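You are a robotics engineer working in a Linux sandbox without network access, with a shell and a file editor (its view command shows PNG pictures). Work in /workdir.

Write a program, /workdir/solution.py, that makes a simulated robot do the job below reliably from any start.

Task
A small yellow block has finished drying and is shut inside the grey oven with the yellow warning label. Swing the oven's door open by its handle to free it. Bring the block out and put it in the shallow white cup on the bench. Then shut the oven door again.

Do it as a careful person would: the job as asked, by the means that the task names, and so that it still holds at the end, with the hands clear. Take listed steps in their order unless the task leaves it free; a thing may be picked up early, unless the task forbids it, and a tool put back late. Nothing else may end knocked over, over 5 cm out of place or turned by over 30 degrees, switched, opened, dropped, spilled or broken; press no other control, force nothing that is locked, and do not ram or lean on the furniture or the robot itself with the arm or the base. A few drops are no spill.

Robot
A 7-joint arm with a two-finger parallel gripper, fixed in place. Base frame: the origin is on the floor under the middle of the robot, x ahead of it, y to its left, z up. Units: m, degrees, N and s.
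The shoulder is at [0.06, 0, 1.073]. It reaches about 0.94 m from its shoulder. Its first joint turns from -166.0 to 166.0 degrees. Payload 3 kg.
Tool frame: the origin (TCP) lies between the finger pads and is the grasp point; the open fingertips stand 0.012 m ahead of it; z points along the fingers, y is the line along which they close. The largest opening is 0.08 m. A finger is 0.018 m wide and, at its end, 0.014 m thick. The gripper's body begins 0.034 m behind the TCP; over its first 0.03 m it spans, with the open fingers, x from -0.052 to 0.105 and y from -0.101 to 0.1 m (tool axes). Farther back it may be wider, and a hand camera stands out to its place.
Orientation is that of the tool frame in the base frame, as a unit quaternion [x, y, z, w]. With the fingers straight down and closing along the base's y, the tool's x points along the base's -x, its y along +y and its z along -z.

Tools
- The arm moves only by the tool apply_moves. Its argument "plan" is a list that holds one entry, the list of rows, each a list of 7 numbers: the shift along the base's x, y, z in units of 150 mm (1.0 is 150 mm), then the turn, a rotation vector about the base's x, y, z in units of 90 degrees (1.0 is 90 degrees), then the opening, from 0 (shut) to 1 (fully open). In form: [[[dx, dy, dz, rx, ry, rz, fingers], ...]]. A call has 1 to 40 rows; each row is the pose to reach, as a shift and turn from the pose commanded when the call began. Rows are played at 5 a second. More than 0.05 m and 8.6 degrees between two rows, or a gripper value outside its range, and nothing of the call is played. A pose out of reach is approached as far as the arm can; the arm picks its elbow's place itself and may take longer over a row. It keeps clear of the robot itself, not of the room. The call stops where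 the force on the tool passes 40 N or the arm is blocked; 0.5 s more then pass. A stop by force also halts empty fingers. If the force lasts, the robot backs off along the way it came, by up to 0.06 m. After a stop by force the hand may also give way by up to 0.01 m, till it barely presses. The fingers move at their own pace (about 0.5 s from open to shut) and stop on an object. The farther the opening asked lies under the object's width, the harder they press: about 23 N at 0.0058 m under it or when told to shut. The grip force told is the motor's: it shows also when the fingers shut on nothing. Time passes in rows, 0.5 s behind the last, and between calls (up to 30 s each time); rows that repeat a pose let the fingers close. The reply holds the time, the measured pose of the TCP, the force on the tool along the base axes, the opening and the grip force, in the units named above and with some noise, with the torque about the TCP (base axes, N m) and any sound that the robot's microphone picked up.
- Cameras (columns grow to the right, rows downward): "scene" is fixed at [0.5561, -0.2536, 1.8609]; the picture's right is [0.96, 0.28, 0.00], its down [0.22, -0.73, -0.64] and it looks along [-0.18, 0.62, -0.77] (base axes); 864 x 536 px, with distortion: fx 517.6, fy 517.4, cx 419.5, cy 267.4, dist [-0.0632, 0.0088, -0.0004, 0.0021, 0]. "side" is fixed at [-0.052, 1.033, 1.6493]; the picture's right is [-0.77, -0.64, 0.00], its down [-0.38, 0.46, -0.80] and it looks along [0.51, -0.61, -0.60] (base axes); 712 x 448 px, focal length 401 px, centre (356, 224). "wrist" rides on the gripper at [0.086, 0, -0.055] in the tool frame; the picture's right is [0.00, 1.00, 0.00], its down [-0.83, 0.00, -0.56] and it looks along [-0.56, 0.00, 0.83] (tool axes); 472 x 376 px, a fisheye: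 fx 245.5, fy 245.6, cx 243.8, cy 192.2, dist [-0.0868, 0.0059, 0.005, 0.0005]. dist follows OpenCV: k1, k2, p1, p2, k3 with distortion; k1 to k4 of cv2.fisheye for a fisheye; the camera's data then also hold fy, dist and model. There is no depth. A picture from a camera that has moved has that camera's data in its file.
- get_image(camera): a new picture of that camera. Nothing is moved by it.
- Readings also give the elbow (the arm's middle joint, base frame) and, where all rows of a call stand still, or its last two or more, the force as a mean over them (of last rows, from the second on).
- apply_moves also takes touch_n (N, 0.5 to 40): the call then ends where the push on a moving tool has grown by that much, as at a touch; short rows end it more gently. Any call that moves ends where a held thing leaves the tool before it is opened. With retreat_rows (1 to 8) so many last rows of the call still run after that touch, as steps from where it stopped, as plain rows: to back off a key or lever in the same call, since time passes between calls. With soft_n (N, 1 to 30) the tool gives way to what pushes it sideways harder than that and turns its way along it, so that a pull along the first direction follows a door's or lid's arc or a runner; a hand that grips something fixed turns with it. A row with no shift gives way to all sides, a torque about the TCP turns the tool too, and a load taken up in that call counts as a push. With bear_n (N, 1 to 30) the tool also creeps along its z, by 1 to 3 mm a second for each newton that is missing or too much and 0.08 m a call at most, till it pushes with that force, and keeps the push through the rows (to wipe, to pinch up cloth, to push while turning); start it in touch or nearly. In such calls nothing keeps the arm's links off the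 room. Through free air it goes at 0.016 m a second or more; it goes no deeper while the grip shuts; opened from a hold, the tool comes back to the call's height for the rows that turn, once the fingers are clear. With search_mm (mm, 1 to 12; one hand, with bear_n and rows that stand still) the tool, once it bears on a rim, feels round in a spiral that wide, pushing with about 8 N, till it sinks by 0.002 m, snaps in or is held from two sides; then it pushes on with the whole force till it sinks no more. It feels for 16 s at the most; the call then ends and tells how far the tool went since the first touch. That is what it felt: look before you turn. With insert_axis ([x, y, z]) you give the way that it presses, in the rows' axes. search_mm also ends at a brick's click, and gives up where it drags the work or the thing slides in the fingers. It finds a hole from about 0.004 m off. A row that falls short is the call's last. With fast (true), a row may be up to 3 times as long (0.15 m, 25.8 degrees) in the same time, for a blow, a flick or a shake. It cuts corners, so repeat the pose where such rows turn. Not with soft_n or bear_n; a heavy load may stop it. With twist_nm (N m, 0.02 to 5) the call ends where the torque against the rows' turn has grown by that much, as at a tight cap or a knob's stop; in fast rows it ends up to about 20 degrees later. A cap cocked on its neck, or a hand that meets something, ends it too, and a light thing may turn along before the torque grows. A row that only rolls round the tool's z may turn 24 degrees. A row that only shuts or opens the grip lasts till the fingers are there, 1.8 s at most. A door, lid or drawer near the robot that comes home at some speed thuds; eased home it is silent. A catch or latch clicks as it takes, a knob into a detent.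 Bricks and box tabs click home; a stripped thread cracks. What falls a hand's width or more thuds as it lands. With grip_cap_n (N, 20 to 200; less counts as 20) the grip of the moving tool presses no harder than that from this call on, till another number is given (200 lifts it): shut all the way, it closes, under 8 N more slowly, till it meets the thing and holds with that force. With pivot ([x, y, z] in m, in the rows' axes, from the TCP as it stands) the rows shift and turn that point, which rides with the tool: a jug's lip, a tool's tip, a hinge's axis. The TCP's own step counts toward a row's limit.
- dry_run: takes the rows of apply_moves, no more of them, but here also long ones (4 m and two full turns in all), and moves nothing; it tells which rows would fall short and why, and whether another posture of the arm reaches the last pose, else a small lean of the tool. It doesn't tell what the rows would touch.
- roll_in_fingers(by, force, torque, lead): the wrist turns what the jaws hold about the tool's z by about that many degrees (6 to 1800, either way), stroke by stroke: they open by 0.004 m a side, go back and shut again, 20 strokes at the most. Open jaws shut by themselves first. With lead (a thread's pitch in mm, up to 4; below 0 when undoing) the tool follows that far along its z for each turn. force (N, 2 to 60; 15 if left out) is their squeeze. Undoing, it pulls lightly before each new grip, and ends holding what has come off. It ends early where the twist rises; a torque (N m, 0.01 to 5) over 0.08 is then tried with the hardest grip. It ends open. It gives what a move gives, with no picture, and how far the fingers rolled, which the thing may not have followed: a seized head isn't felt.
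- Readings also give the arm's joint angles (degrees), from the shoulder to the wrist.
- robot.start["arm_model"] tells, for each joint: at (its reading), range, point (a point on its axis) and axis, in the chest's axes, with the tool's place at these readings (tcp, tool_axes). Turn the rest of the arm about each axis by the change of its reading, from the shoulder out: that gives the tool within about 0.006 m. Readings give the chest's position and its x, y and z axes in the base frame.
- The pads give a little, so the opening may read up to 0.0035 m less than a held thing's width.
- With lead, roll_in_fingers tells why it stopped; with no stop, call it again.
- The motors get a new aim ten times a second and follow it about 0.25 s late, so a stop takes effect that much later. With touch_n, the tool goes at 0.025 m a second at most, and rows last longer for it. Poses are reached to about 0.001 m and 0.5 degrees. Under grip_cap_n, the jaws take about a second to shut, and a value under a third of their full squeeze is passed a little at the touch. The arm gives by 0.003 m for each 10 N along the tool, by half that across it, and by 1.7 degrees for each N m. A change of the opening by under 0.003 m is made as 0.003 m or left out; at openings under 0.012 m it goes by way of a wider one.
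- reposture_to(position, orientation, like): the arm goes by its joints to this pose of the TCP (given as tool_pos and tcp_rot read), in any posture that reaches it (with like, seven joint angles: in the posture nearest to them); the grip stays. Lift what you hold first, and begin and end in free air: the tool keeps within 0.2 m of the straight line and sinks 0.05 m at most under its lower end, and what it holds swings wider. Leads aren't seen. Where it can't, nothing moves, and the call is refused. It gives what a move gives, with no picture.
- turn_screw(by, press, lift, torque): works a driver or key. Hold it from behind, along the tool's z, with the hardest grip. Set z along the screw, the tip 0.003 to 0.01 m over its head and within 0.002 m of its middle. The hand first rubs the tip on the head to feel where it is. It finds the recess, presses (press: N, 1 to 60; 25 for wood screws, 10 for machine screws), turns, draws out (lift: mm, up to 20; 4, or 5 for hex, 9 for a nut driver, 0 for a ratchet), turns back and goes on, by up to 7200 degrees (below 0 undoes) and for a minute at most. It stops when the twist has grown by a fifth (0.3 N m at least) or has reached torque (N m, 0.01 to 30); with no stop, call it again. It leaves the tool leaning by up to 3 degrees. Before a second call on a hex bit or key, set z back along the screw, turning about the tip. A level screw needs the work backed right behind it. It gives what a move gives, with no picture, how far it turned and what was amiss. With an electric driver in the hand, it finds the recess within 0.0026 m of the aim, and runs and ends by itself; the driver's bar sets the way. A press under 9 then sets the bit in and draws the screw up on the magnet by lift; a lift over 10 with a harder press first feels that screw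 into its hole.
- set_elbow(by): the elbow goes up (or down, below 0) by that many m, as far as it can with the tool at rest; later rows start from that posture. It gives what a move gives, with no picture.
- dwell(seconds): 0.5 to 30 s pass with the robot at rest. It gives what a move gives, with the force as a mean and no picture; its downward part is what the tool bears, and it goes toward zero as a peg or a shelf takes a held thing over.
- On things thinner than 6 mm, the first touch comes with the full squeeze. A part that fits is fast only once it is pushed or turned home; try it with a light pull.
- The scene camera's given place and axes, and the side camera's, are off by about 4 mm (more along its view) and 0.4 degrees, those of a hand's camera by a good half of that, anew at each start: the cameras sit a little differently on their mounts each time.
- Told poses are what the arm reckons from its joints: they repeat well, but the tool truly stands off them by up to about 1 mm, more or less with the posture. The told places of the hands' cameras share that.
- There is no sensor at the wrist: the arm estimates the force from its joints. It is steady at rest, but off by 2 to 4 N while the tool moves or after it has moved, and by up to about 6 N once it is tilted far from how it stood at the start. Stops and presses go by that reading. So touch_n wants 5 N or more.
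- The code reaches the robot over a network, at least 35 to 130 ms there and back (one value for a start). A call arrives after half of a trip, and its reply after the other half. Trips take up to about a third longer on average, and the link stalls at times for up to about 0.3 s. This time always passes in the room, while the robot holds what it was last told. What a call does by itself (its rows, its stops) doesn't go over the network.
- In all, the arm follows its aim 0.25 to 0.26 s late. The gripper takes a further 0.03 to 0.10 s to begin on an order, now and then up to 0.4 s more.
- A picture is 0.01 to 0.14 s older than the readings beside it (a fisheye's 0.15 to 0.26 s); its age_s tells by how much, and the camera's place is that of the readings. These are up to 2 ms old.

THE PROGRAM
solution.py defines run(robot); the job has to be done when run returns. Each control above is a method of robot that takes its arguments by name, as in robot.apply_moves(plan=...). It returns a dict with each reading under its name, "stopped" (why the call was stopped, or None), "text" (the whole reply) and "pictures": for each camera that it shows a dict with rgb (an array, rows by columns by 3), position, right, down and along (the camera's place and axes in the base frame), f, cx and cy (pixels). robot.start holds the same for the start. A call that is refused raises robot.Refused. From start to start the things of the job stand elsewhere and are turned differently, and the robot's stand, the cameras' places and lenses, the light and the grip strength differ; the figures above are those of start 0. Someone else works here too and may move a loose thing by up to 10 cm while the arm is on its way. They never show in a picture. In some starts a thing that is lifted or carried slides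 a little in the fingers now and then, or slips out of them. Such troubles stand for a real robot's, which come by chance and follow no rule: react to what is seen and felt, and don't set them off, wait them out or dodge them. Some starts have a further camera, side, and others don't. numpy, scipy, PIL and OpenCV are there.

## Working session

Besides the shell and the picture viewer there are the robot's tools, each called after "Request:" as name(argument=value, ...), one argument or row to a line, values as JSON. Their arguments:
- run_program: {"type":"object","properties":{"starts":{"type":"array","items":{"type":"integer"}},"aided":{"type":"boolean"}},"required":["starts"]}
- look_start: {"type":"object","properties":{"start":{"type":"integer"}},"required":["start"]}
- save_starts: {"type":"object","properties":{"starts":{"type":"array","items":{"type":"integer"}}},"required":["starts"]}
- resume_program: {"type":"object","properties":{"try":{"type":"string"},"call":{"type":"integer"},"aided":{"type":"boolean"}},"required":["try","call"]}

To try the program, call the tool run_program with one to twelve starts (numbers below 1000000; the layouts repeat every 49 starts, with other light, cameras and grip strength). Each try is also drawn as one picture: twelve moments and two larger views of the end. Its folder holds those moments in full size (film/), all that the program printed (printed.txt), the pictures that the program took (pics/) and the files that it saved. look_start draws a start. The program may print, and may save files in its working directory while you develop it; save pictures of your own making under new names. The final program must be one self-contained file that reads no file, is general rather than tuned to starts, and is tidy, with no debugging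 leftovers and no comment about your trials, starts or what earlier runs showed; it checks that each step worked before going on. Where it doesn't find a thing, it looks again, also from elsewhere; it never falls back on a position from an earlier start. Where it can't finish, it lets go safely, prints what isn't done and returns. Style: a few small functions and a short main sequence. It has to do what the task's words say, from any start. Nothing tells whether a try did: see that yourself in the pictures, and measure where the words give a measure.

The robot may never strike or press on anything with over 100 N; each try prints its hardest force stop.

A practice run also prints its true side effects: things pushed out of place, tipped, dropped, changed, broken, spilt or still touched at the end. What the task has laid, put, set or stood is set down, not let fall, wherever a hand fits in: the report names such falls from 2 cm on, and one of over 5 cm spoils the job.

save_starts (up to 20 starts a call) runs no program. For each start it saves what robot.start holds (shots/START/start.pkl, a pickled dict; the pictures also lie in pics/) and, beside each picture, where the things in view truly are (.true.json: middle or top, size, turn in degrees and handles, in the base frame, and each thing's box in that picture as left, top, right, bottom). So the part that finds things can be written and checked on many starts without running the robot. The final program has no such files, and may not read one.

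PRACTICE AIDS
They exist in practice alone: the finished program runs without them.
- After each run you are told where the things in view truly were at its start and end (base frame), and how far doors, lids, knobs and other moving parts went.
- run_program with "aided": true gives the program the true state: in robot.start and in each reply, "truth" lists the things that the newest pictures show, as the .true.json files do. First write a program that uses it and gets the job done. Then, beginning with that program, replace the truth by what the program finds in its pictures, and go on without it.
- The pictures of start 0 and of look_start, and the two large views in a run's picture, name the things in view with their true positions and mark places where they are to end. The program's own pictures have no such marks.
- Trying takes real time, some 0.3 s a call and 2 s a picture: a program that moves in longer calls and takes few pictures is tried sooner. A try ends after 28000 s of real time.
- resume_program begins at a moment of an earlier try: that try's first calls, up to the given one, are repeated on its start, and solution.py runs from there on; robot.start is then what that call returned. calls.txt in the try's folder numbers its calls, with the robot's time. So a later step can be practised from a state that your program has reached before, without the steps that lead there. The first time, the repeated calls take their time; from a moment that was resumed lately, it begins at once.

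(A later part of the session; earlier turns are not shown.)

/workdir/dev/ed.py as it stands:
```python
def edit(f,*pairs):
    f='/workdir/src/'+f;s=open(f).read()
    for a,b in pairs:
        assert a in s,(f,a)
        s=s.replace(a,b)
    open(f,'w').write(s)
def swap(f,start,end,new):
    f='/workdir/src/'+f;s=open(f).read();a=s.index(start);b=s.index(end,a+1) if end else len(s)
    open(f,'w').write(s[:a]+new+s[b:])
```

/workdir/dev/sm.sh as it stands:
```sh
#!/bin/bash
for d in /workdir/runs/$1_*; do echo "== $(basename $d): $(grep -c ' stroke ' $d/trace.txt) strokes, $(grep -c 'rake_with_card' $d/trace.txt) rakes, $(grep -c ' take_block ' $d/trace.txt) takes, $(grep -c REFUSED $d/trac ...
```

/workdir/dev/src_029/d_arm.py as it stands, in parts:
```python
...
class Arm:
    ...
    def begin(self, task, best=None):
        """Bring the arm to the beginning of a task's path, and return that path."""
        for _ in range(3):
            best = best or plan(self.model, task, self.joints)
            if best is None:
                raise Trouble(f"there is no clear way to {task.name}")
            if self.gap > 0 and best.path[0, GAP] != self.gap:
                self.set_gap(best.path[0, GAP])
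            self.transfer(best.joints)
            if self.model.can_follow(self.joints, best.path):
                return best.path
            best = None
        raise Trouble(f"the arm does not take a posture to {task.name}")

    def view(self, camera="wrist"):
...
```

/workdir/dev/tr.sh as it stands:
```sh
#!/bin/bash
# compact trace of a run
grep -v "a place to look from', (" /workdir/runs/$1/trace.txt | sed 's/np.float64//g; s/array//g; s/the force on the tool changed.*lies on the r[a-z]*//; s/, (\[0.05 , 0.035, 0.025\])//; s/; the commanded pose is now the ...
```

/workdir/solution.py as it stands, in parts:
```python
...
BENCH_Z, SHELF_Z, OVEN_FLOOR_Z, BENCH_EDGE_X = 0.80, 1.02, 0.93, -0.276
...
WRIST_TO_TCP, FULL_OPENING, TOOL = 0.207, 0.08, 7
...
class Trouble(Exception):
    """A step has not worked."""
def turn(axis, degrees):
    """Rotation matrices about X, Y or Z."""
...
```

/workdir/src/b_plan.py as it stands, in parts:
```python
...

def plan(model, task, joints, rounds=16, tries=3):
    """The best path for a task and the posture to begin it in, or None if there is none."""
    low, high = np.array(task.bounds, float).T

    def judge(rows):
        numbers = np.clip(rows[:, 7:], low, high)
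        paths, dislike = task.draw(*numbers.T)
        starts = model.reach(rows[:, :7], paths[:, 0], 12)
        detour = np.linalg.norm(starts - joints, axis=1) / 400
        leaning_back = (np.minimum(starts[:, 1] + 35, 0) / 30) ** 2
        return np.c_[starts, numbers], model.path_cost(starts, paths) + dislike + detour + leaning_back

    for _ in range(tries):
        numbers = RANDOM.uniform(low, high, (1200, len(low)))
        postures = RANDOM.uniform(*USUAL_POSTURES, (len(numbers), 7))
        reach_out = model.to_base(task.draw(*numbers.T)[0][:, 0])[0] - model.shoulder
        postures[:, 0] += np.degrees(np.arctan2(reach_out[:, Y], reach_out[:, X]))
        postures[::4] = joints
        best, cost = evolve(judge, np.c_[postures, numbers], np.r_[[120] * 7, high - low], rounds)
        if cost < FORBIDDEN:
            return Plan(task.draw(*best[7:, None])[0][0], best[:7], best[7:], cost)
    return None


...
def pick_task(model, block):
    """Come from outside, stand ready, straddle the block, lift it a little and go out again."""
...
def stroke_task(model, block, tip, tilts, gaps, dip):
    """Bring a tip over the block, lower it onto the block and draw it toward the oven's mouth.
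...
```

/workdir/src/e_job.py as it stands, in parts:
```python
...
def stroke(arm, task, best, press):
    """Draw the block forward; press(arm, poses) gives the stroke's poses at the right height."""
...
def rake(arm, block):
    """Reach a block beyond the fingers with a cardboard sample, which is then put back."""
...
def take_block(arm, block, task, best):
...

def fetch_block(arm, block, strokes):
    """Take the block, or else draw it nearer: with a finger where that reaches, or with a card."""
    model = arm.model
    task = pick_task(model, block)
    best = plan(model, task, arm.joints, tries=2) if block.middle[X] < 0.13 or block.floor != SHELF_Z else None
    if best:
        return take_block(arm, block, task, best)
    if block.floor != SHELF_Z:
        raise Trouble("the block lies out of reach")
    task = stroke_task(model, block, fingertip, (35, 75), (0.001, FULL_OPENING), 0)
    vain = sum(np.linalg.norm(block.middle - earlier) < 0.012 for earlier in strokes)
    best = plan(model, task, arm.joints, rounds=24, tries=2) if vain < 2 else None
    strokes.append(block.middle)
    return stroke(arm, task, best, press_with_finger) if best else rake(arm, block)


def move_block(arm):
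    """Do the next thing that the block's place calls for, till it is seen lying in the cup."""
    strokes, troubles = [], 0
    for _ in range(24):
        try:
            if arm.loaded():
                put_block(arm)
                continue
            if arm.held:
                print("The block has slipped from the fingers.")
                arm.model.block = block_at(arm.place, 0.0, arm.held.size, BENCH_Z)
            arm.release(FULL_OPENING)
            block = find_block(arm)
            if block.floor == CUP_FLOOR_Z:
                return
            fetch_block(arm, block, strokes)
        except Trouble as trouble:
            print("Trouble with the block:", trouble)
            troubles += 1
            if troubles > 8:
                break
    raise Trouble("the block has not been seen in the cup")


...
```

```bash
cd /workdir; cp -r src dev/src_034; cd dev; cat > p40.py <<'E'
from ed import *
edit('/workdir/src/b_plan.py',
('''def plan(model, task, joints, rounds=16, tries=3):
    """The best path for a task and the posture to begin it in, or None if there is none."""''',
'''def plan(model, task, joints, rounds=16, tries=3, shunned=()):
    """The best path for a task and the posture to begin it in, or None if there is none."""'''),
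('''        leaning_back = (np.minimum(starts[:, 1] + 35, 0) / 30) ** 2
''','''        leaning_back = (np.minimum(starts[:, 1] + 35, 0) / 30) ** 2
        dislike = dislike + sum(20 * (np.abs(starts - posture).max(1) < 25) for posture in shunned)
'''))
edit('/workdir/src/d_arm.py',
('''        for _ in range(3):
            best = best or plan(self.model, task, self.joints)
''','''        missed = []
        for _ in range(3):
            best = best or plan(self.model, task, self.joints, shunned=missed)
'''),
('''                return best.path
            best = None
''','''                return best.path
            missed.append(best.joints)
            best = None
'''))
swap('/workdir/src/e_job.py','def fetch_block(','def move_block(',
'''def fetch_block(arm, block, attempts):
    """Take the block, or else draw it nearer: with a finger where that reaches, or with a card."""
    model, on_shelf = arm.model, block.floor == SHELF_Z

    def attempt(task, rounds):
        """A plan for a task, unless that task has twice left the block where it lies on the shelf."""
        vain = sum(name == task.name and np.linalg.norm(block.middle - place) < 0.012 for name, place in attempts)
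        attempts.append((task.name, block.middle))
        return None if on_shelf and vain >= 2 else plan(model, task, arm.joints, rounds, tries=2)

    task = pick_task(model, block)
    best = None if on_shelf and block.middle[X] > 0.13 else attempt(task, 16)
    if best:
        return take_block(arm, block, task, best)
    if not on_shelf:
        raise Trouble("the block lies out of reach")
    task = stroke_task(model, block, fingertip, (35, 75), (0.001, FULL_OPENING), 0)
    best = attempt(task, 24)
    return stroke(arm, task, best, press_with_finger) if best else rake(arm, block)


''')
edit('/workdir/src/e_job.py',('strokes, troubles = [], 0','attempts, troubles = [], 0'),('fetch_block(arm, block, strokes)','fetch_block(arm, block, attempts)'))
E
cat ed.py; PYTHONPATH=. python p40.py; cd ..; cat src/*.py dev/spy2.py > solution.py; python -c "import ast;ast.parse(open('solution.py').read())"; grep -n "def fetch_block" -A26 src/e_job.py
```

```text
def edit(f,*pairs):
    f='/workdir/src/'+f;s=open(f).read()
    for a,b in pairs:
        assert a in s,(f,a)
        s=s.replace(a,b)
    open(f,'w').write(s)
def swap(f,start,end,new):
    f='/workdir/src/'+f;s=open(f).read();a=s.index(start);b=s.index(end,a+1) if end else len(s)
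    open(f,'w').write(s[:a]+new+s[b:])
300:def fetch_block(arm, block, strokes):
301-    """Take the block, or else draw it nearer: with a finger where that reaches, or with a card."""
302-    model = arm.model
303-    task = pick_task(model, block)
304-    best = plan(model, task, arm.joints, tries=2) if block.middle[X] < 0.13 or block.floor != SHELF_Z else None
305-    if best:
306-        return take_block(arm, block, task, best)
307-    if block.floor != SHELF_Z:
308-        raise Trouble("the block lies out of reach")
309-    task = stroke_task(model, block, fingertip, (35, 75), (0.001, FULL_OPENING), 0)
310-    vain = sum(np.linalg.norm(block.middle - earlier) < 0.012 for earlier in strokes)
311-    best = plan(model, task, arm.joints, rounds=24, tries=2) if vain < 2 else None
312-    strokes.append(block.middle)
313-    return stroke(arm, task, best, press_with_finger) if best else rake(arm, block)
314-
315-
316-def move_block(arm):
317-    """Do the next thing that the block's place calls for, till it is seen lying in the cup."""
318-    strokes, troubles = [], 0
319-    for _ in range(24):
320-        try:
321-            if arm.loaded():
322-                put_block(arm)
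323-                continue
324-            if arm.held:
325-                print("The block has slipped from the fingers.")
326-                arm.model.block = block_at(arm.place, 0.0, arm.held.size, BENCH_Z)Traceback (most recent call last):
  File "/workdir/dev/p40.py", line 2, in <module>
    edit('/workdir/src/b_plan.py',
    ~~~~^^^^^^^^^^^^^^^^^^^^^^^^^^
    ('''def plan(model, task, joints, rounds=16, tries=3):
    ^^^^^^^^^^^^^^^^^^^^^^^^^^^^^^^^^^^^^^^^^^^^^^^^^^^^^^
    ...<5 lines>...
            dislike = dislike + sum(20 * (np.abs(starts - posture).max(1) < 25) for posture in shunned)
            ^^^^^^^^^^^^^^^^^^^^^^^^^^^^^^^^^^^^^^^^^^^^^^^^^^^^^^^^^^^^^^^^^^^^^^^^^^^^^^^^^^^^^^^^^^^
    '''))
    ^^^^^
  File "/workdir/dev/ed.py", line 2, in edit
    f='/workdir/src/'+f;s=open(f).read()
                          ~~~~^^^
FileNotFoundError: [Errno 2] No such file or directory: '/workdir/src//workdir/src/b_plan.py'
```

```bash
cd /workdir/dev; sed -i "s#/workdir/src/##" p40.py; python - <<'E'
s=open('p40.py').read()
s=s.replace('"""A plan for a task, unless that task has twice left the block where it lies on the shelf."""','"""A plan for a task; after two tries that left the block on its spot, the next way has a turn."""')
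s=s.replace("on_shelf and vain >= 2","on_shelf and vain % 3 == 2")
open('p40.py','w').write(s)
E
PYTHONPATH=. python p40.py; cd ..; cat src/*.py dev/spy2.py > solution.py; python -c "import ast;ast.parse(open('solution.py').read())"; grep -n "def fetch_block" -A22 src/e_job.py
```

```text
300:def fetch_block(arm, block, attempts):
301-    """Take the block, or else draw it nearer: with a finger where that reaches, or with a card."""
302-    model, on_shelf = arm.model, block.floor == SHELF_Z
303-
304-    def attempt(task, rounds):
305-        """A plan for a task; after two tries that left the block on its spot, the next way has a turn."""
306-        vain = sum(name == task.name and np.linalg.norm(block.middle - place) < 0.012 for name, place in attempts)
307-        attempts.append((task.name, block.middle))
308-        return None if on_shelf and vain % 3 == 2 else plan(model, task, arm.joints, rounds, tries=2)
309-
310-    task = pick_task(model, block)
311-    best = None if on_shelf and block.middle[X] > 0.13 else attempt(task, 16)
312-    if best:
313-        return take_block(arm, block, task, best)
314-    if not on_shelf:
315-        raise Trouble("the block lies out of reach")
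316-    task = stroke_task(model, block, fingertip, (35, 75), (0.001, FULL_OPENING), 0)
317-    best = attempt(task, 24)
318-    return stroke(arm, task, best, press_with_finger) if best else rake(arm, block)
319-
320-
321-def move_block(arm):
322-    """Do the next thing that the block's place calls for, till it is seen lying in the cup."""
```

Request:
run_program(
  starts=[246,250,256,257,264,270,274,277,282,244,258,269],
)

```text
start 246: the program ran to its end; ended at 418 s after 195 calls; force stops 0; side effects: none; picture: runs/035_start246/film.png
truly, at the start (base frame, m): drying oven door middle [0.869, 0.152, 1.073], turned to 0.0 degrees (shut 0.0, open 110.0); glue cup top [0.802, 0.45, 0.804], turned 108.0 degrees
truly, at the end (base frame, m): drying oven door middle [0.869, 0.152, 1.073], turned to -0.0 degrees (shut 0.0, open 110.0); glue block middle [0.801, 0.447, 0.816], turned 28.0 degrees; glue cup top [0.802, 0.45, 0.804], turned 108.0 degrees; small made-up carton front flap middle [1.094, 0.19, 1.554], turned to 100.0 degrees (shut 0.0, open 150.0); small made-up carton middle [1.168, 0.19, 1.47], turned -90.0 degrees; drying oven power switch middle [0.873, 0.3, 0.864], turned to -12.0 degrees (shut -12.0, open 12.0)
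truly, parts that move: drying oven door turns from 0 (shut) to 110 (open) degrees: 0 at the start, 0 to 105 on the way, -0 at the end; small made-up carton front flap turns from 0 (shut) to 150 (open) degrees: 100 at the start, 100 to 100 on the way, 100 at the end; drying oven power switch turns from -12 (shut) to 12 (open) degrees: -12 at the start, -12 to -12 on the way, -12 at the end; sample balance side door slides from 0 (shut) to 108 (open) mm: 0 at the start, 0 to 0 on the way, 0 at the end; sample balance tare button slides from 0 (shut) to 2 (open) mm: -0 at the start, -0 to -0 on the way, -0 at the end; drying oven wall switch turns from -12 (shut) to 12 (open) degrees: 12 at the start, 12 to 12 on the way, 12 at the end; small made-up carton right flap turns from 0 (shut) to 150 (open) degrees: 100 at the start, 100 to 100 on the way, 100 at the end; sample clamp lever turns from 0 (shut) to 80 (open) degrees: 0 at the start, 0 to 0 on the way, 0 at the end
The block lies in the cup and the oven is shut.

start 250: the program ran to its end; ended at 440 s after 205 calls; force stops 0; side effects: none; picture: runs/035_start250/film.png
truly, at the start (base frame, m): drying oven door middle [0.869, 0.202, 1.073], turned to 0.0 degrees (shut 0.0, open 110.0); glue cup top [0.648, 0.496, 0.804], turned -154.0 degrees
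truly, at the end (base frame, m): drying oven door middle [0.869, 0.202, 1.073], turned to 0.0 degrees (shut 0.0, open 110.0); glue block middle [0.646, 0.498, 0.816], turned -12.0 degrees; glue cup top [0.648, 0.496, 0.804], turned -154.0 degrees; small made-up carton middle [1.168, 0.24, 1.47], turned -90.0 degrees; drying oven power switch middle [0.873, 0.35, 0.864], turned to -12.0 degrees (shut -12.0, open 12.0)
truly, parts that move: drying oven door turns from 0 (shut) to 110 (open) degrees: 0 at the start, 0 to 104.7 on the way, 0 at the end; drying oven power switch turns from -12 (shut) to 12 (open) degrees: -12 at the start, -12 to -12 on the way, -12 at the end; sample balance side door slides from 0 (shut) to 108 (open) mm: 0 at the start, 0 to 0 on the way, 0 at the end; sample balance tare button slides from 0 (shut) to 2 (open) mm: -0 at the start, -0 to -0 on the way, -0 at the end; pressure gauge needle turns from 0 (shut) to 270 (open) degrees: -0 at the start, -0 to -0 on the way, -0 at the end; pump button slides from 0 (shut) to 3 (open) mm: -0 at the start, -0 to -0 on the way, -0 at the end; gauge zero button slides from 0 (shut) to 3 (open) mm: -0 at the start, -0 to -0 on the way, -0 at the end; board strength tester power switch turns from -12 (shut) to 12 (open) degrees: -12 at the start, -12 to -12 on the way, -12 at the end
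The block lies in the cup and the oven is shut.

start 256: the program ran to its end; ended at 433 s after 201 calls; force stops 0; side effects: none; picture: runs/035_start256/film.png
truly, at the start (base frame, m): drying oven door middle [0.869, 0.202, 1.073], turned to 0.0 degrees (shut 0.0, open 110.0); glue cup top [0.74, 0.425, 0.804], turned -79.0 degrees
truly, at the end (base frame, m): drying oven door middle [0.869, 0.202, 1.073], turned to -0.0 degrees (shut 0.0, open 110.0); glue block middle [0.741, 0.427, 0.816], turned 94.0 degrees; glue cup top [0.74, 0.425, 0.804], turned -79.0 degrees; drying oven power switch middle [0.873, 0.35, 0.864], turned to -12.0 degrees (shut -12.0, open 12.0)
truly, parts that move: drying oven door turns from 0 (shut) to 110 (open) degrees: 0 at the start, 0 to 105.6 on the way, -0 at the end; drying oven power switch turns from -12 (shut) to 12 (open) degrees: -12 at the start, -12 to -12 on the way, -12 at the end; sample balance side door slides from 0 (shut) to 108 (open) mm: 0 at the start, 0 to 0 on the way, 0 at the end; sample balance tare button slides from 0 (shut) to 2 (open) mm: -0 at the start, -0 to -0 on the way, -0 at the end; sample clamp lever turns from 0 (shut) to 80 (open) degrees: 0 at the start, 0 to 0 on the way, 0 at the end; sample clamp ring slides from 0 (shut) to 42 (open) mm: 0 at the start, 0 to 0 on the way, 0 at the end; pressure gauge needle turns from 0 (shut) to 270 (open) degrees: -0 at the start, -0 to -0 on the way, -0 at the end; pump button slides from 0 (shut) to 3 (open) mm: -0 at the start, -0 to -0 on the way, -0 at the end
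The block lies in the cup and the oven is shut.

start 257: the program ran to its end; ended at 453 s after 220 calls; force stops 0; side effects: none; picture: runs/035_start257/film.png
truly, at the start (base frame, m): drying oven door middle [0.819, 0.152, 1.073], turned to 0.0 degrees (shut 0.0, open 110.0); glue cup top [0.63, 0.514, 0.804], turned -11.0 degrees
truly, at the end (base frame, m): drying oven door middle [0.819, 0.152, 1.073], turned to -0.0 degrees (shut 0.0, open 110.0); glue block middle [0.627, 0.509, 0.816], turned -146.0 degrees; glue cup top [0.63, 0.514, 0.804], turned -10.0 degrees; small made-up carton front flap middle [1.044, 0.19, 1.554], turned to 100.0 degrees (shut 0.0, open 150.0); small made-up carton middle [1.118, 0.19, 1.47], turned -90.0 degrees
truly, parts that move: drying oven door turns from 0 (shut) to 110 (open) degrees: 0 at the start, 0 to 104.8 on the way, -0 at the end; small made-up carton front flap turns from 0 (shut) to 150 (open) degrees: 100 at the start, 100 to 100 on the way, 100 at the end; drying oven power switch turns from -12 (shut) to 12 (open) degrees: -12 at the start, -12 to -12 on the way, -12 at the end; sample balance side door slides from 0 (shut) to 108 (open) mm: 0 at the start, 0 to 0 on the way, 0 at the end; sample balance tare button slides from 0 (shut) to 2 (open) mm: -0 at the start, -0 to -0 on the way, -0 at the end; sample clamp lever turns from 0 (shut) to 80 (open) degrees: 0 at the start, 0 to 0 on the way, 0 at the end; sample clamp ring slides from 0 (shut) to 42 (open) mm: 0 at the start, 0 to 0 on the way, 0 at the end; pump button slides from 0 (shut) to 3 (open) mm: -0 at the start, -0 to -0 on the way, -0 at the end
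Trouble with the block: the arm was stopped on its way: stopped in row 9: the held thing left the tool; the commanded pose is now the measured one
The block has slipped from the fingers.
The block lies in the cup and the oven is shut.

start 264: the program ran to its end; ended at 581 s after 239 calls; force stops 0; side effects: none; picture: runs/035_start264/film.png
truly, at the start (base frame, m): drying oven door middle [0.869, 0.152, 1.073], turned to 0.0 degrees (shut 0.0, open 110.0); glue cup top [0.734, 0.408, 0.804], turned -107.0 degrees
truly, at the end (base frame, m): drying oven door middle [0.655, -0.108, 1.073], turned to 105.0 degrees (shut 0.0, open 110.0); glue cup top [0.734, 0.408, 0.804], turned -107.0 degrees; board sample middle [0.686, -0.376, 0.802], turned -91.0 degrees; pressure gauge needle middle [0.826, -0.365, 0.875], turned to -0.0 degrees (shut 0.0, open 270.0); pump button middle [0.844, -0.48, 0.895], slid to -0.0 (shut 0.0, open 0.003); gauge zero button middle [0.844, -0.54, 0.895], slid to -0.0 (shut 0.0, open 0.003); board sample middle [0.688, -0.58, 0.802], turned -90.0 degrees; board sample middle [0.688, -0.18, 0.802], turned -90.0 degrees; sample clamp ring middle [0.988, -0.48, 1.042], slid to 0.0 (shut 0.0, open 0.042)
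truly, parts that move: drying oven door turns from 0 (shut) to 110 (open) degrees: 0 at the start, 0 to 105 on the way, 105 at the end; small made-up carton front flap turns from 0 (shut) to 150 (open) degrees: 100 at the start, 100 to 100 on the way, 100 at the end; drying oven power switch turns from -12 (shut) to 12 (open) degrees: -12 at the start, -12 to -12 on the way, -12 at the end; sample balance side door slides from 0 (shut) to 108 (open) mm: 0 at the start, 0 to 0 on the way, 0 at the end; sample balance tare button slides from 0 (shut) to 2 (open) mm: -0 at the start, -0 to -0 on the way, -0 at the end; pressure gauge needle turns from 0 (shut) to 270 (open) degrees: -0 at the start, -0 to -0 on the way, -0 at the end; sample clamp lever turns from 0 (shut) to 80 (open) degrees: 0 at the start, 0 to 0 on the way, 0 at the end; sample clamp ring slides from 0 (shut) to 42 (open) mm: 0 at the start, 0 to 0 on the way, 0 at the end
Trouble with the block: the block lies out of reach
Trouble with the block: the block lies out of reach
Trouble with the block: the block lies out of reach
Trouble with the block: the block lies out of reach
Trouble with the block: the block lies out of reach
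Trouble with the block: the block lies out of reach
Trouble with the block: the block lies out of reach
Trouble with the block: the block lies out of reach
Trouble with the block: the block lies out of reach
Not done: put the block into the cup, shut the door (the block has not been seen in the cup).

start 270: the program ran to its end; ended at 442 s after 209 calls; force stops 0; side effects: none; picture: runs/035_start270/film.png
truly, at the start (base frame, m): drying oven door middle [0.869, 0.102, 1.073], turned to 0.0 degrees (shut 0.0, open 110.0); glue cup top [0.795, 0.286, 0.804], turned 83.0 degrees
truly, at the end (base frame, m): drying oven door middle [0.869, 0.102, 1.073], turned to -0.0 degrees (shut 0.0, open 110.0); glue block middle [0.796, 0.284, 0.816], turned -155.0 degrees; glue cup top [0.795, 0.286, 0.804], turned 83.0 degrees; small made-up carton front flap middle [1.094, 0.14, 1.554], turned to 100.0 degrees (shut 0.0, open 150.0); small made-up carton middle [1.168, 0.14, 1.47], turned -90.0 degrees
truly, parts that move: drying oven door turns from 0 (shut) to 110 (open) degrees: 0 at the start, 0 to 104.9 on the way, -0 at the end; small made-up carton front flap turns from 0 (shut) to 150 (open) degrees: 100 at the start, 100 to 100 on the way, 100 at the end; drying oven power switch turns from -12 (shut) to 12 (open) degrees: -12 at the start, -12 to -12 on the way, -12 at the end; sample balance side door slides from 0 (shut) to 108 (open) mm: 0 at the start, 0 to 0 on the way, 0 at the end; sample balance tare button slides from 0 (shut) to 2 (open) mm: -0 at the start, -0 to -0 on the way, -0 at the end; pressure gauge needle turns from 0 (shut) to 270 (open) degrees: -0 at the start, -0 to -0 on the way, -0 at the end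; sample clamp lever turns from 0 (shut) to 80 (open) degrees: 0 at the start, 0 to 0 on the way, 0 at the end; sample clamp ring slides from 0 (shut) to 42 (open) mm: 0 at the start, 0 to 0 on the way, 0 at the end
The block lies in the cup and the oven is shut.

start 274: the program ran to its end; ended at 457 s after 212 calls; force stops 0; side effects: none; picture: runs/035_start274/film.png
truly, at the start (base frame, m): drying oven door middle [0.651, -0.506, 1.073], turned to 0.0 degrees (shut 0.0, open 110.0); glue cup top [0.85, -0.243, 0.804], turned 39.0 degrees
truly, at the end (base frame, m): drying oven door middle [0.651, -0.506, 1.073], turned to -0.0 degrees (shut 0.0, open 110.0); glue block middle [0.851, -0.248, 0.816], turned -155.0 degrees; glue cup top [0.851, -0.246, 0.804], turned 40.0 degrees; small made-up carton front flap middle [0.837, -0.639, 1.554], turned to 100.0 degrees (shut 0.0, open 150.0); small made-up carton middle [0.89, -0.692, 1.47], turned -135.0 degrees
truly, parts that move: drying oven door turns from 0 (shut) to 110 (open) degrees: 0 at the start, 0 to 105.5 on the way, -0 at the end; drying oven power switch turns from -12 (shut) to 12 (open) degrees: -12 at the start, -12 to -12 on the way, -12 at the end; small made-up carton front flap turns from 0 (shut) to 150 (open) degrees: 100 at the start, 100 to 100 on the way, 100 at the end; sample balance side door slides from 0 (shut) to 108 (open) mm: 0 at the start, 0 to 0 on the way, 0 at the end; sample balance tare button slides from 0 (shut) to 2 (open) mm: -0 at the start, -0 to -0 on the way, -0 at the end; pressure gauge needle turns from 0 (shut) to 270 (open) degrees: -0 at the start, -0 to -0 on the way, -0 at the end; drying oven wall switch turns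 from -12 (shut) to 12 (open) degrees: 12 at the start, 12 to 12 on the way, 12 at the end; pump button slides from 0 (shut) to 3 (open) mm: -0 at the start, -0 to -0 on the way, -0 at the end
The block lies in the cup and the oven is shut.

start 277: the program ran to its end; ended at 420 s after 199 calls; force stops 0; side effects: none; picture: runs/035_start277/film.png
truly, at the start (base frame, m): drying oven door middle [0.819, 0.152, 1.073], turned to 0.0 degrees (shut 0.0, open 110.0); glue cup top [0.715, 0.455, 0.804], turned -91.0 degrees
truly, at the end (base frame, m): drying oven door middle [0.819, 0.152, 1.073], turned to 0.0 degrees (shut 0.0, open 110.0); glue block middle [0.721, 0.453, 0.816], turned 52.0 degrees; glue cup top [0.717, 0.452, 0.804], turned -90.0 degrees; small made-up carton front flap middle [1.044, 0.19, 1.554], turned to 100.0 degrees (shut 0.0, open 150.0); small made-up carton middle [1.118, 0.19, 1.47], turned -90.0 degrees; drying oven power switch middle [0.823, 0.3, 0.864], turned to -12.0 degrees (shut -12.0, open 12.0)
truly, parts that move: drying oven door turns from 0 (shut) to 110 (open) degrees: 0 at the start, 0 to 104.6 on the way, 0 at the end; small made-up carton front flap turns from 0 (shut) to 150 (open) degrees: 100 at the start, 100 to 100 on the way, 100 at the end; drying oven power switch turns from -12 (shut) to 12 (open) degrees: -12 at the start, -12 to -12 on the way, -12 at the end; sample balance side door slides from 0 (shut) to 108 (open) mm: 0 at the start, 0 to 0 on the way, 0 at the end; sample balance tare button slides from 0 (shut) to 2 (open) mm: -0 at the start, -0 to -0 on the way, -0 at the end; pressure gauge needle turns from 0 (shut) to 270 (open) degrees: -0 at the start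, -0 to -0 on the way, -0 at the end; sample clamp lever turns from 0 (shut) to 80 (open) degrees: 0 at the start, 0 to 0 on the way, 0 at the end; sample clamp ring slides from 0 (shut) to 42 (open) mm: 0 at the start, 0 to 0 on the way, 0 at the end
The block lies in the cup and the oven is shut.

start 282: the program ran to its end; ended at 433 s after 202 calls; force stops 0; side effects: none; picture: runs/035_start282/film.png
truly, at the start (base frame, m): drying oven door middle [0.869, 0.102, 1.073], turned to 0.0 degrees (shut 0.0, open 110.0); glue cup top [0.663, 0.422, 0.804], turned 8.0 degrees
truly, at the end (base frame, m): drying oven door middle [0.869, 0.102, 1.073], turned to 0.0 degrees (shut 0.0, open 110.0); glue block middle [0.664, 0.423, 0.816], turned 12.0 degrees; glue cup top [0.663, 0.422, 0.804], turned 8.0 degrees; small made-up carton front flap middle [1.094, 0.14, 1.554], turned to 100.0 degrees (shut 0.0, open 150.0); small made-up carton middle [1.168, 0.14, 1.47], turned -90.0 degrees
truly, parts that move: drying oven door turns from 0 (shut) to 110 (open) degrees: 0 at the start, 0 to 104.7 on the way, 0 at the end; small made-up carton front flap turns from 0 (shut) to 150 (open) degrees: 100 at the start, 100 to 100 on the way, 100 at the end; drying oven power switch turns from -12 (shut) to 12 (open) degrees: -12 at the start, -12 to -12 on the way, -12 at the end; sample balance side door slides from 0 (shut) to 108 (open) mm: 0 at the start, 0 to 0 on the way, 0 at the end; sample balance tare button slides from 0 (shut) to 2 (open) mm: -0 at the start, -0 to -0 on the way, -0 at the end; small made-up carton left flap turns from 0 (shut) to 150 (open) degrees: 100 at the start, 100 to 100 on the way, 100 at the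 end; sample clamp lever turns from 0 (shut) to 80 (open) degrees: 0 at the start, 0 to 0 on the way, 0 at the end; pump button slides from 0 (shut) to 3 (open) mm: -0 at the start, -0 to -0 on the way, -0 at the end
The block lies in the cup and the oven is shut.

start 244: the program ran to its end; ended at 267 s after 133 calls; force stops 0; side effects: none; picture: runs/035_start244/film.png
truly, at the start (base frame, m): drying oven door middle [0.769, 0.152, 1.073], turned to 0.0 degrees (shut 0.0, open 110.0); glue cup top [0.581, 0.567, 0.804], turned -151.0 degrees
truly, at the end (base frame, m): drying oven door middle [0.769, 0.152, 1.073], turned to -0.0 degrees (shut 0.0, open 110.0); glue block middle [0.582, 0.568, 0.816], turned 32.0 degrees; glue cup top [0.581, 0.567, 0.804], turned -151.0 degrees; small made-up carton front flap middle [0.994, 0.19, 1.554], turned to 100.0 degrees (shut 0.0, open 150.0); small made-up carton middle [1.068, 0.19, 1.47], turned -90.0 degrees; drying oven power switch middle [0.773, 0.3, 0.864], turned to -12.0 degrees (shut -12.0, open 12.0)
truly, parts that move: drying oven door turns from 0 (shut) to 110 (open) degrees: 0 at the start, 0 to 104.4 on the way, -0 at the end; small made-up carton front flap turns from 0 (shut) to 150 (open) degrees: 100 at the start, 100 to 100 on the way, 100 at the end; drying oven power switch turns from -12 (shut) to 12 (open) degrees: -12 at the start, -12 to -12 on the way, -12 at the end; small made-up carton right flap turns from 0 (shut) to 150 (open) degrees: 100 at the start, 100 to 100 on the way, 100 at the end; sample balance side door slides from 0 (shut) to 108 (open) mm: 0 at the start, 0 to 0 on the way, 0 at the end; sample balance tare button slides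 from 0 (shut) to 2 (open) mm: -0 at the start, -0 to -0 on the way, -0 at the end; pressure gauge needle turns from 0 (shut) to 270 (open) degrees: -0 at the start, -0 to -0 on the way, -0 at the end; sample clamp lever turns from 0 (shut) to 80 (open) degrees: 0 at the start, 0 to 0 on the way, 0 at the end
The block lies in the cup and the oven is shut.

start 258: the program ran to its end; ended at 273 s after 132 calls; force stops 0; side effects: none; picture: runs/035_start258/film.png
truly, at the start (base frame, m): drying oven door middle [0.819, 0.102, 1.073], turned to 0.0 degrees (shut 0.0, open 110.0); glue cup top [0.605, 0.444, 0.804], turned 143.0 degrees
truly, at the end (base frame, m): drying oven door middle [0.819, 0.102, 1.073], turned to 0.0 degrees (shut 0.0, open 110.0); glue block middle [0.612, 0.445, 0.816], turned 100.0 degrees; glue cup top [0.608, 0.444, 0.804], turned 145.0 degrees; small made-up carton front flap middle [1.044, 0.14, 1.554], turned to 100.0 degrees (shut 0.0, open 150.0); small made-up carton middle [1.118, 0.14, 1.47], turned -90.0 degrees; drying oven power switch middle [0.823, 0.25, 0.864], turned to -12.0 degrees (shut -12.0, open 12.0)
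truly, parts that move: drying oven door turns from 0 (shut) to 110 (open) degrees: 0 at the start, 0 to 104.7 on the way, 0 at the end; small made-up carton front flap turns from 0 (shut) to 150 (open) degrees: 100 at the start, 100 to 100 on the way, 100 at the end; drying oven power switch turns from -12 (shut) to 12 (open) degrees: -12 at the start, -12 to -12 on the way, -12 at the end; sample balance side door slides from 0 (shut) to 108 (open) mm: 0 at the start, 0 to 0 on the way, 0 at the end; sample balance tare button slides from 0 (shut) to 2 (open) mm: -0 at the start, -0 to -0 on the way, -0 at the end
The block lies in the cup and the oven is shut.

start 269: the program ran to its end; ended at 285 s after 146 calls; force stops 0; side effects: none; picture: runs/035_start269/film.png
truly, at the start (base frame, m): drying oven door middle [0.819, 0.152, 1.073], turned to 0.0 degrees (shut 0.0, open 110.0); glue cup top [0.676, 0.412, 0.804], turned 95.0 degrees
truly, at the end (base frame, m): drying oven door middle [0.819, 0.152, 1.073], turned to -0.0 degrees (shut 0.0, open 110.0); glue block middle [0.677, 0.41, 0.816], turned -136.0 degrees; glue cup top [0.676, 0.412, 0.804], turned 95.0 degrees; small made-up carton middle [1.118, 0.19, 1.47], turned -90.0 degrees; drying oven power switch middle [0.823, 0.3, 0.864], turned to -12.0 degrees (shut -12.0, open 12.0)
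truly, parts that move: drying oven door turns from 0 (shut) to 110 (open) degrees: 0 at the start, 0 to 105 on the way, -0 at the end; drying oven power switch turns from -12 (shut) to 12 (open) degrees: -12 at the start, -12 to -12 on the way, -12 at the end; sample balance side door slides from 0 (shut) to 108 (open) mm: 0 at the start, 0 to 0 on the way, 0 at the end; sample balance tare button slides from 0 (shut) to 2 (open) mm: -0 at the start, -0 to -0 on the way, -0 at the end
Trouble with the block: the block is not where it was
The block lies in the cup and the oven is shut.
```

```bash
cd /workdir; dev/tr.sh 035_start264 170 | sed -n 5,50p; dev/sm.sh 035 | grep == | cut -c1-100
```

```text
12 plan ('swing the door', ((1.0), [105.0, 1.178, 50.828, 41.424, 46.836, 12.562, 9.633, -2.54], [66, 26, -50, 92, 19, 21, 3])) 3.4s
29 pull_handle ('Fmax 10', 0.0398) 5.5s
34 spot_door ((107.2), (([  0.005,   0.001, 106.098]), (0.06629972745169792)), 'believed 105.0') 0.1s
38 spot_block (([0.259, 0.171, 1.032]), 167) 0.1s
42 spot_block (([0.26 , 0.169, 1.032]), 166) 0.1s
42 plan ('draw the block forward', None) 3.9s
51 spot_card [-0.168 -0.324  0.848] 0.1s
51 plan ('draw the block forward', None) 4.0s
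51 plan ('draw the block forward', ((12.3), [-10.558, 74.741, -17.969, 0.004, 0.3, 0.174, 0.722, 0.09], [84, 53, -81, 130, 0, -27, -148])) 3.7s
51 plan ('draw the block forward', ((7.0), [-4.751, 71.906, -15.5, 0.004, 0.204, 0.096, 0.942, 0.084], [-37, 10, 49, 120, -136, 27, -63])) 4.9s
51 plan ('slide the card', ((3.1), [25.0, -0.49], [-84, 65, 64, 95, -64, 39, -1])) 1.3s
  STOP 57 apply_moves 5 stopped in row 5:  [1.6, 1.2, 3.0] 0.06
64 spot_card [-0.254 -0.323 -0.358] 0.1s
64 slide_card ('Fmax 4', 0.08) 6.2s
64 plan ('take the card', ((0.5), [-0.706], [-114, 65, 52, 129, 89, 44, 90])) 0.7s
88 stroke ('Fmax 4', 0.0032) 3.3s
101 rake_with_card ('Fmax 4', 0.0304) 9.0s
106 spot_card [-0.223 -0.305  9.555] 0.1s
106 plan ('slide the card', ((1.9), [5.642, 0.749], [-80, 61, 66, 90, -59, 75, -1])) 1.3s
  STOP 115 apply_moves 5 stopped in row 5:  [0.0, 0.1, 0.4] 0.06
122 spot_card [-0.169 -0.322  0.095] 0.1s
122 slide_card ('Fmax 3', 0.08) 5.7s
128 spot_block (([0.28 , 0.168, 1.032]), 171) 0.1s
128 plan ('draw the block forward', None) 3.7s
133 spot_card [-0.166 -0.313  0.403] 0.1s
133 plan ('draw the block forward', None) 4.0s
133 plan ('draw the block forward', None) 3.5s
133 plan ('draw the block forward', None) 3.6s
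140 spot_block (([0.281, 0.166, 1.032]), 165) 0.1s
140 plan ('draw the block forward', None) 3.8s
147 spot_card [-0.169 -0.32   0.252] 0.1s
147 plan ('draw the block forward', None) 3.7s
147 plan ('draw the block forward', None) 3.4s
147 plan ('draw the block forward', None) 3.7s
154 spot_block (([0.28 , 0.168, 1.032]), 172) 0.1s
160 spot_card [-0.168 -0.312  0.488] 0.1s
160 plan ('draw the block forward', None) 3.5s
160 plan ('draw the block forward', None) 3.3s
160 plan ('draw the block forward', None) 3.7s
167 spot_block (([0.28 , 0.167, 1.032]), 171) 0.1s
167 plan ('draw the block forward', None) 3.5s
173 spot_card [-0.17  -0.321  0.271] 0.1s
173 plan ('draw the block forward', None) 3.3s
173 plan ('draw the block forward', None) 3.4s
173 plan ('draw the block forward', None) 3.2s
180 spot_block (([0.282, 0.167, 1.032]), 165) 0.1s
== 035_start244: 1 strokes, 0 rakes, 2 takes, 0 refused, Fmax 8, cpu 61 calls 134, door ((0.2), (([-
== 035_start246: 1 strokes, 1 rakes, 2 takes, 0 refused, Fmax 7, cpu 96 calls 196, door ((0.0), (([ 
== 035_start250: 1 strokes, 1 rakes, 2 takes, 0 refused, Fmax 7, cpu 100 calls 206, door ((0.2), (([
== 035_start256: 1 strokes, 1 rakes, 2 takes, 0 refused, Fmax 11, cpu 98 calls 202, door ((0.4), (([
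== 035_start257: 1 strokes, 1 rakes, 2 takes, 0 refused, Fmax 6, cpu 106 calls 221, door ((0.6), (([
== 035_start258: 1 strokes, 0 rakes, 2 takes, 0 refused, Fmax 10, cpu 57 calls 133, door ((0.6), (([
== 035_start264: 1 strokes, 1 rakes, 0 takes, 0 refused, Fmax 10, cpu 219 calls 240, door ((107.2), 
== 035_start269: 1 strokes, 0 rakes, 3 takes, 0 refused, Fmax 7, cpu 61 calls 147, door ((1.2), (([-
== 035_start270: 1 strokes, 1 rakes, 2 takes, 2 refused, Fmax 6, cpu 102 calls 210, door ((0.4), (([
== 035_start274: 1 strokes, 1 rakes, 2 takes, 0 refused, Fmax 9, cpu 98 calls 213, door ((2.6), (([-
== 035_start277: 1 strokes, 1 rakes, 2 takes, 0 refused, Fmax 9, cpu 96 calls 200, door ((0.4), (([-
== 035_start282: 1 strokes, 1 rakes, 2 takes, 1 refused, Fmax 10, cpu 96 calls 203, door ((1.2), (([
```

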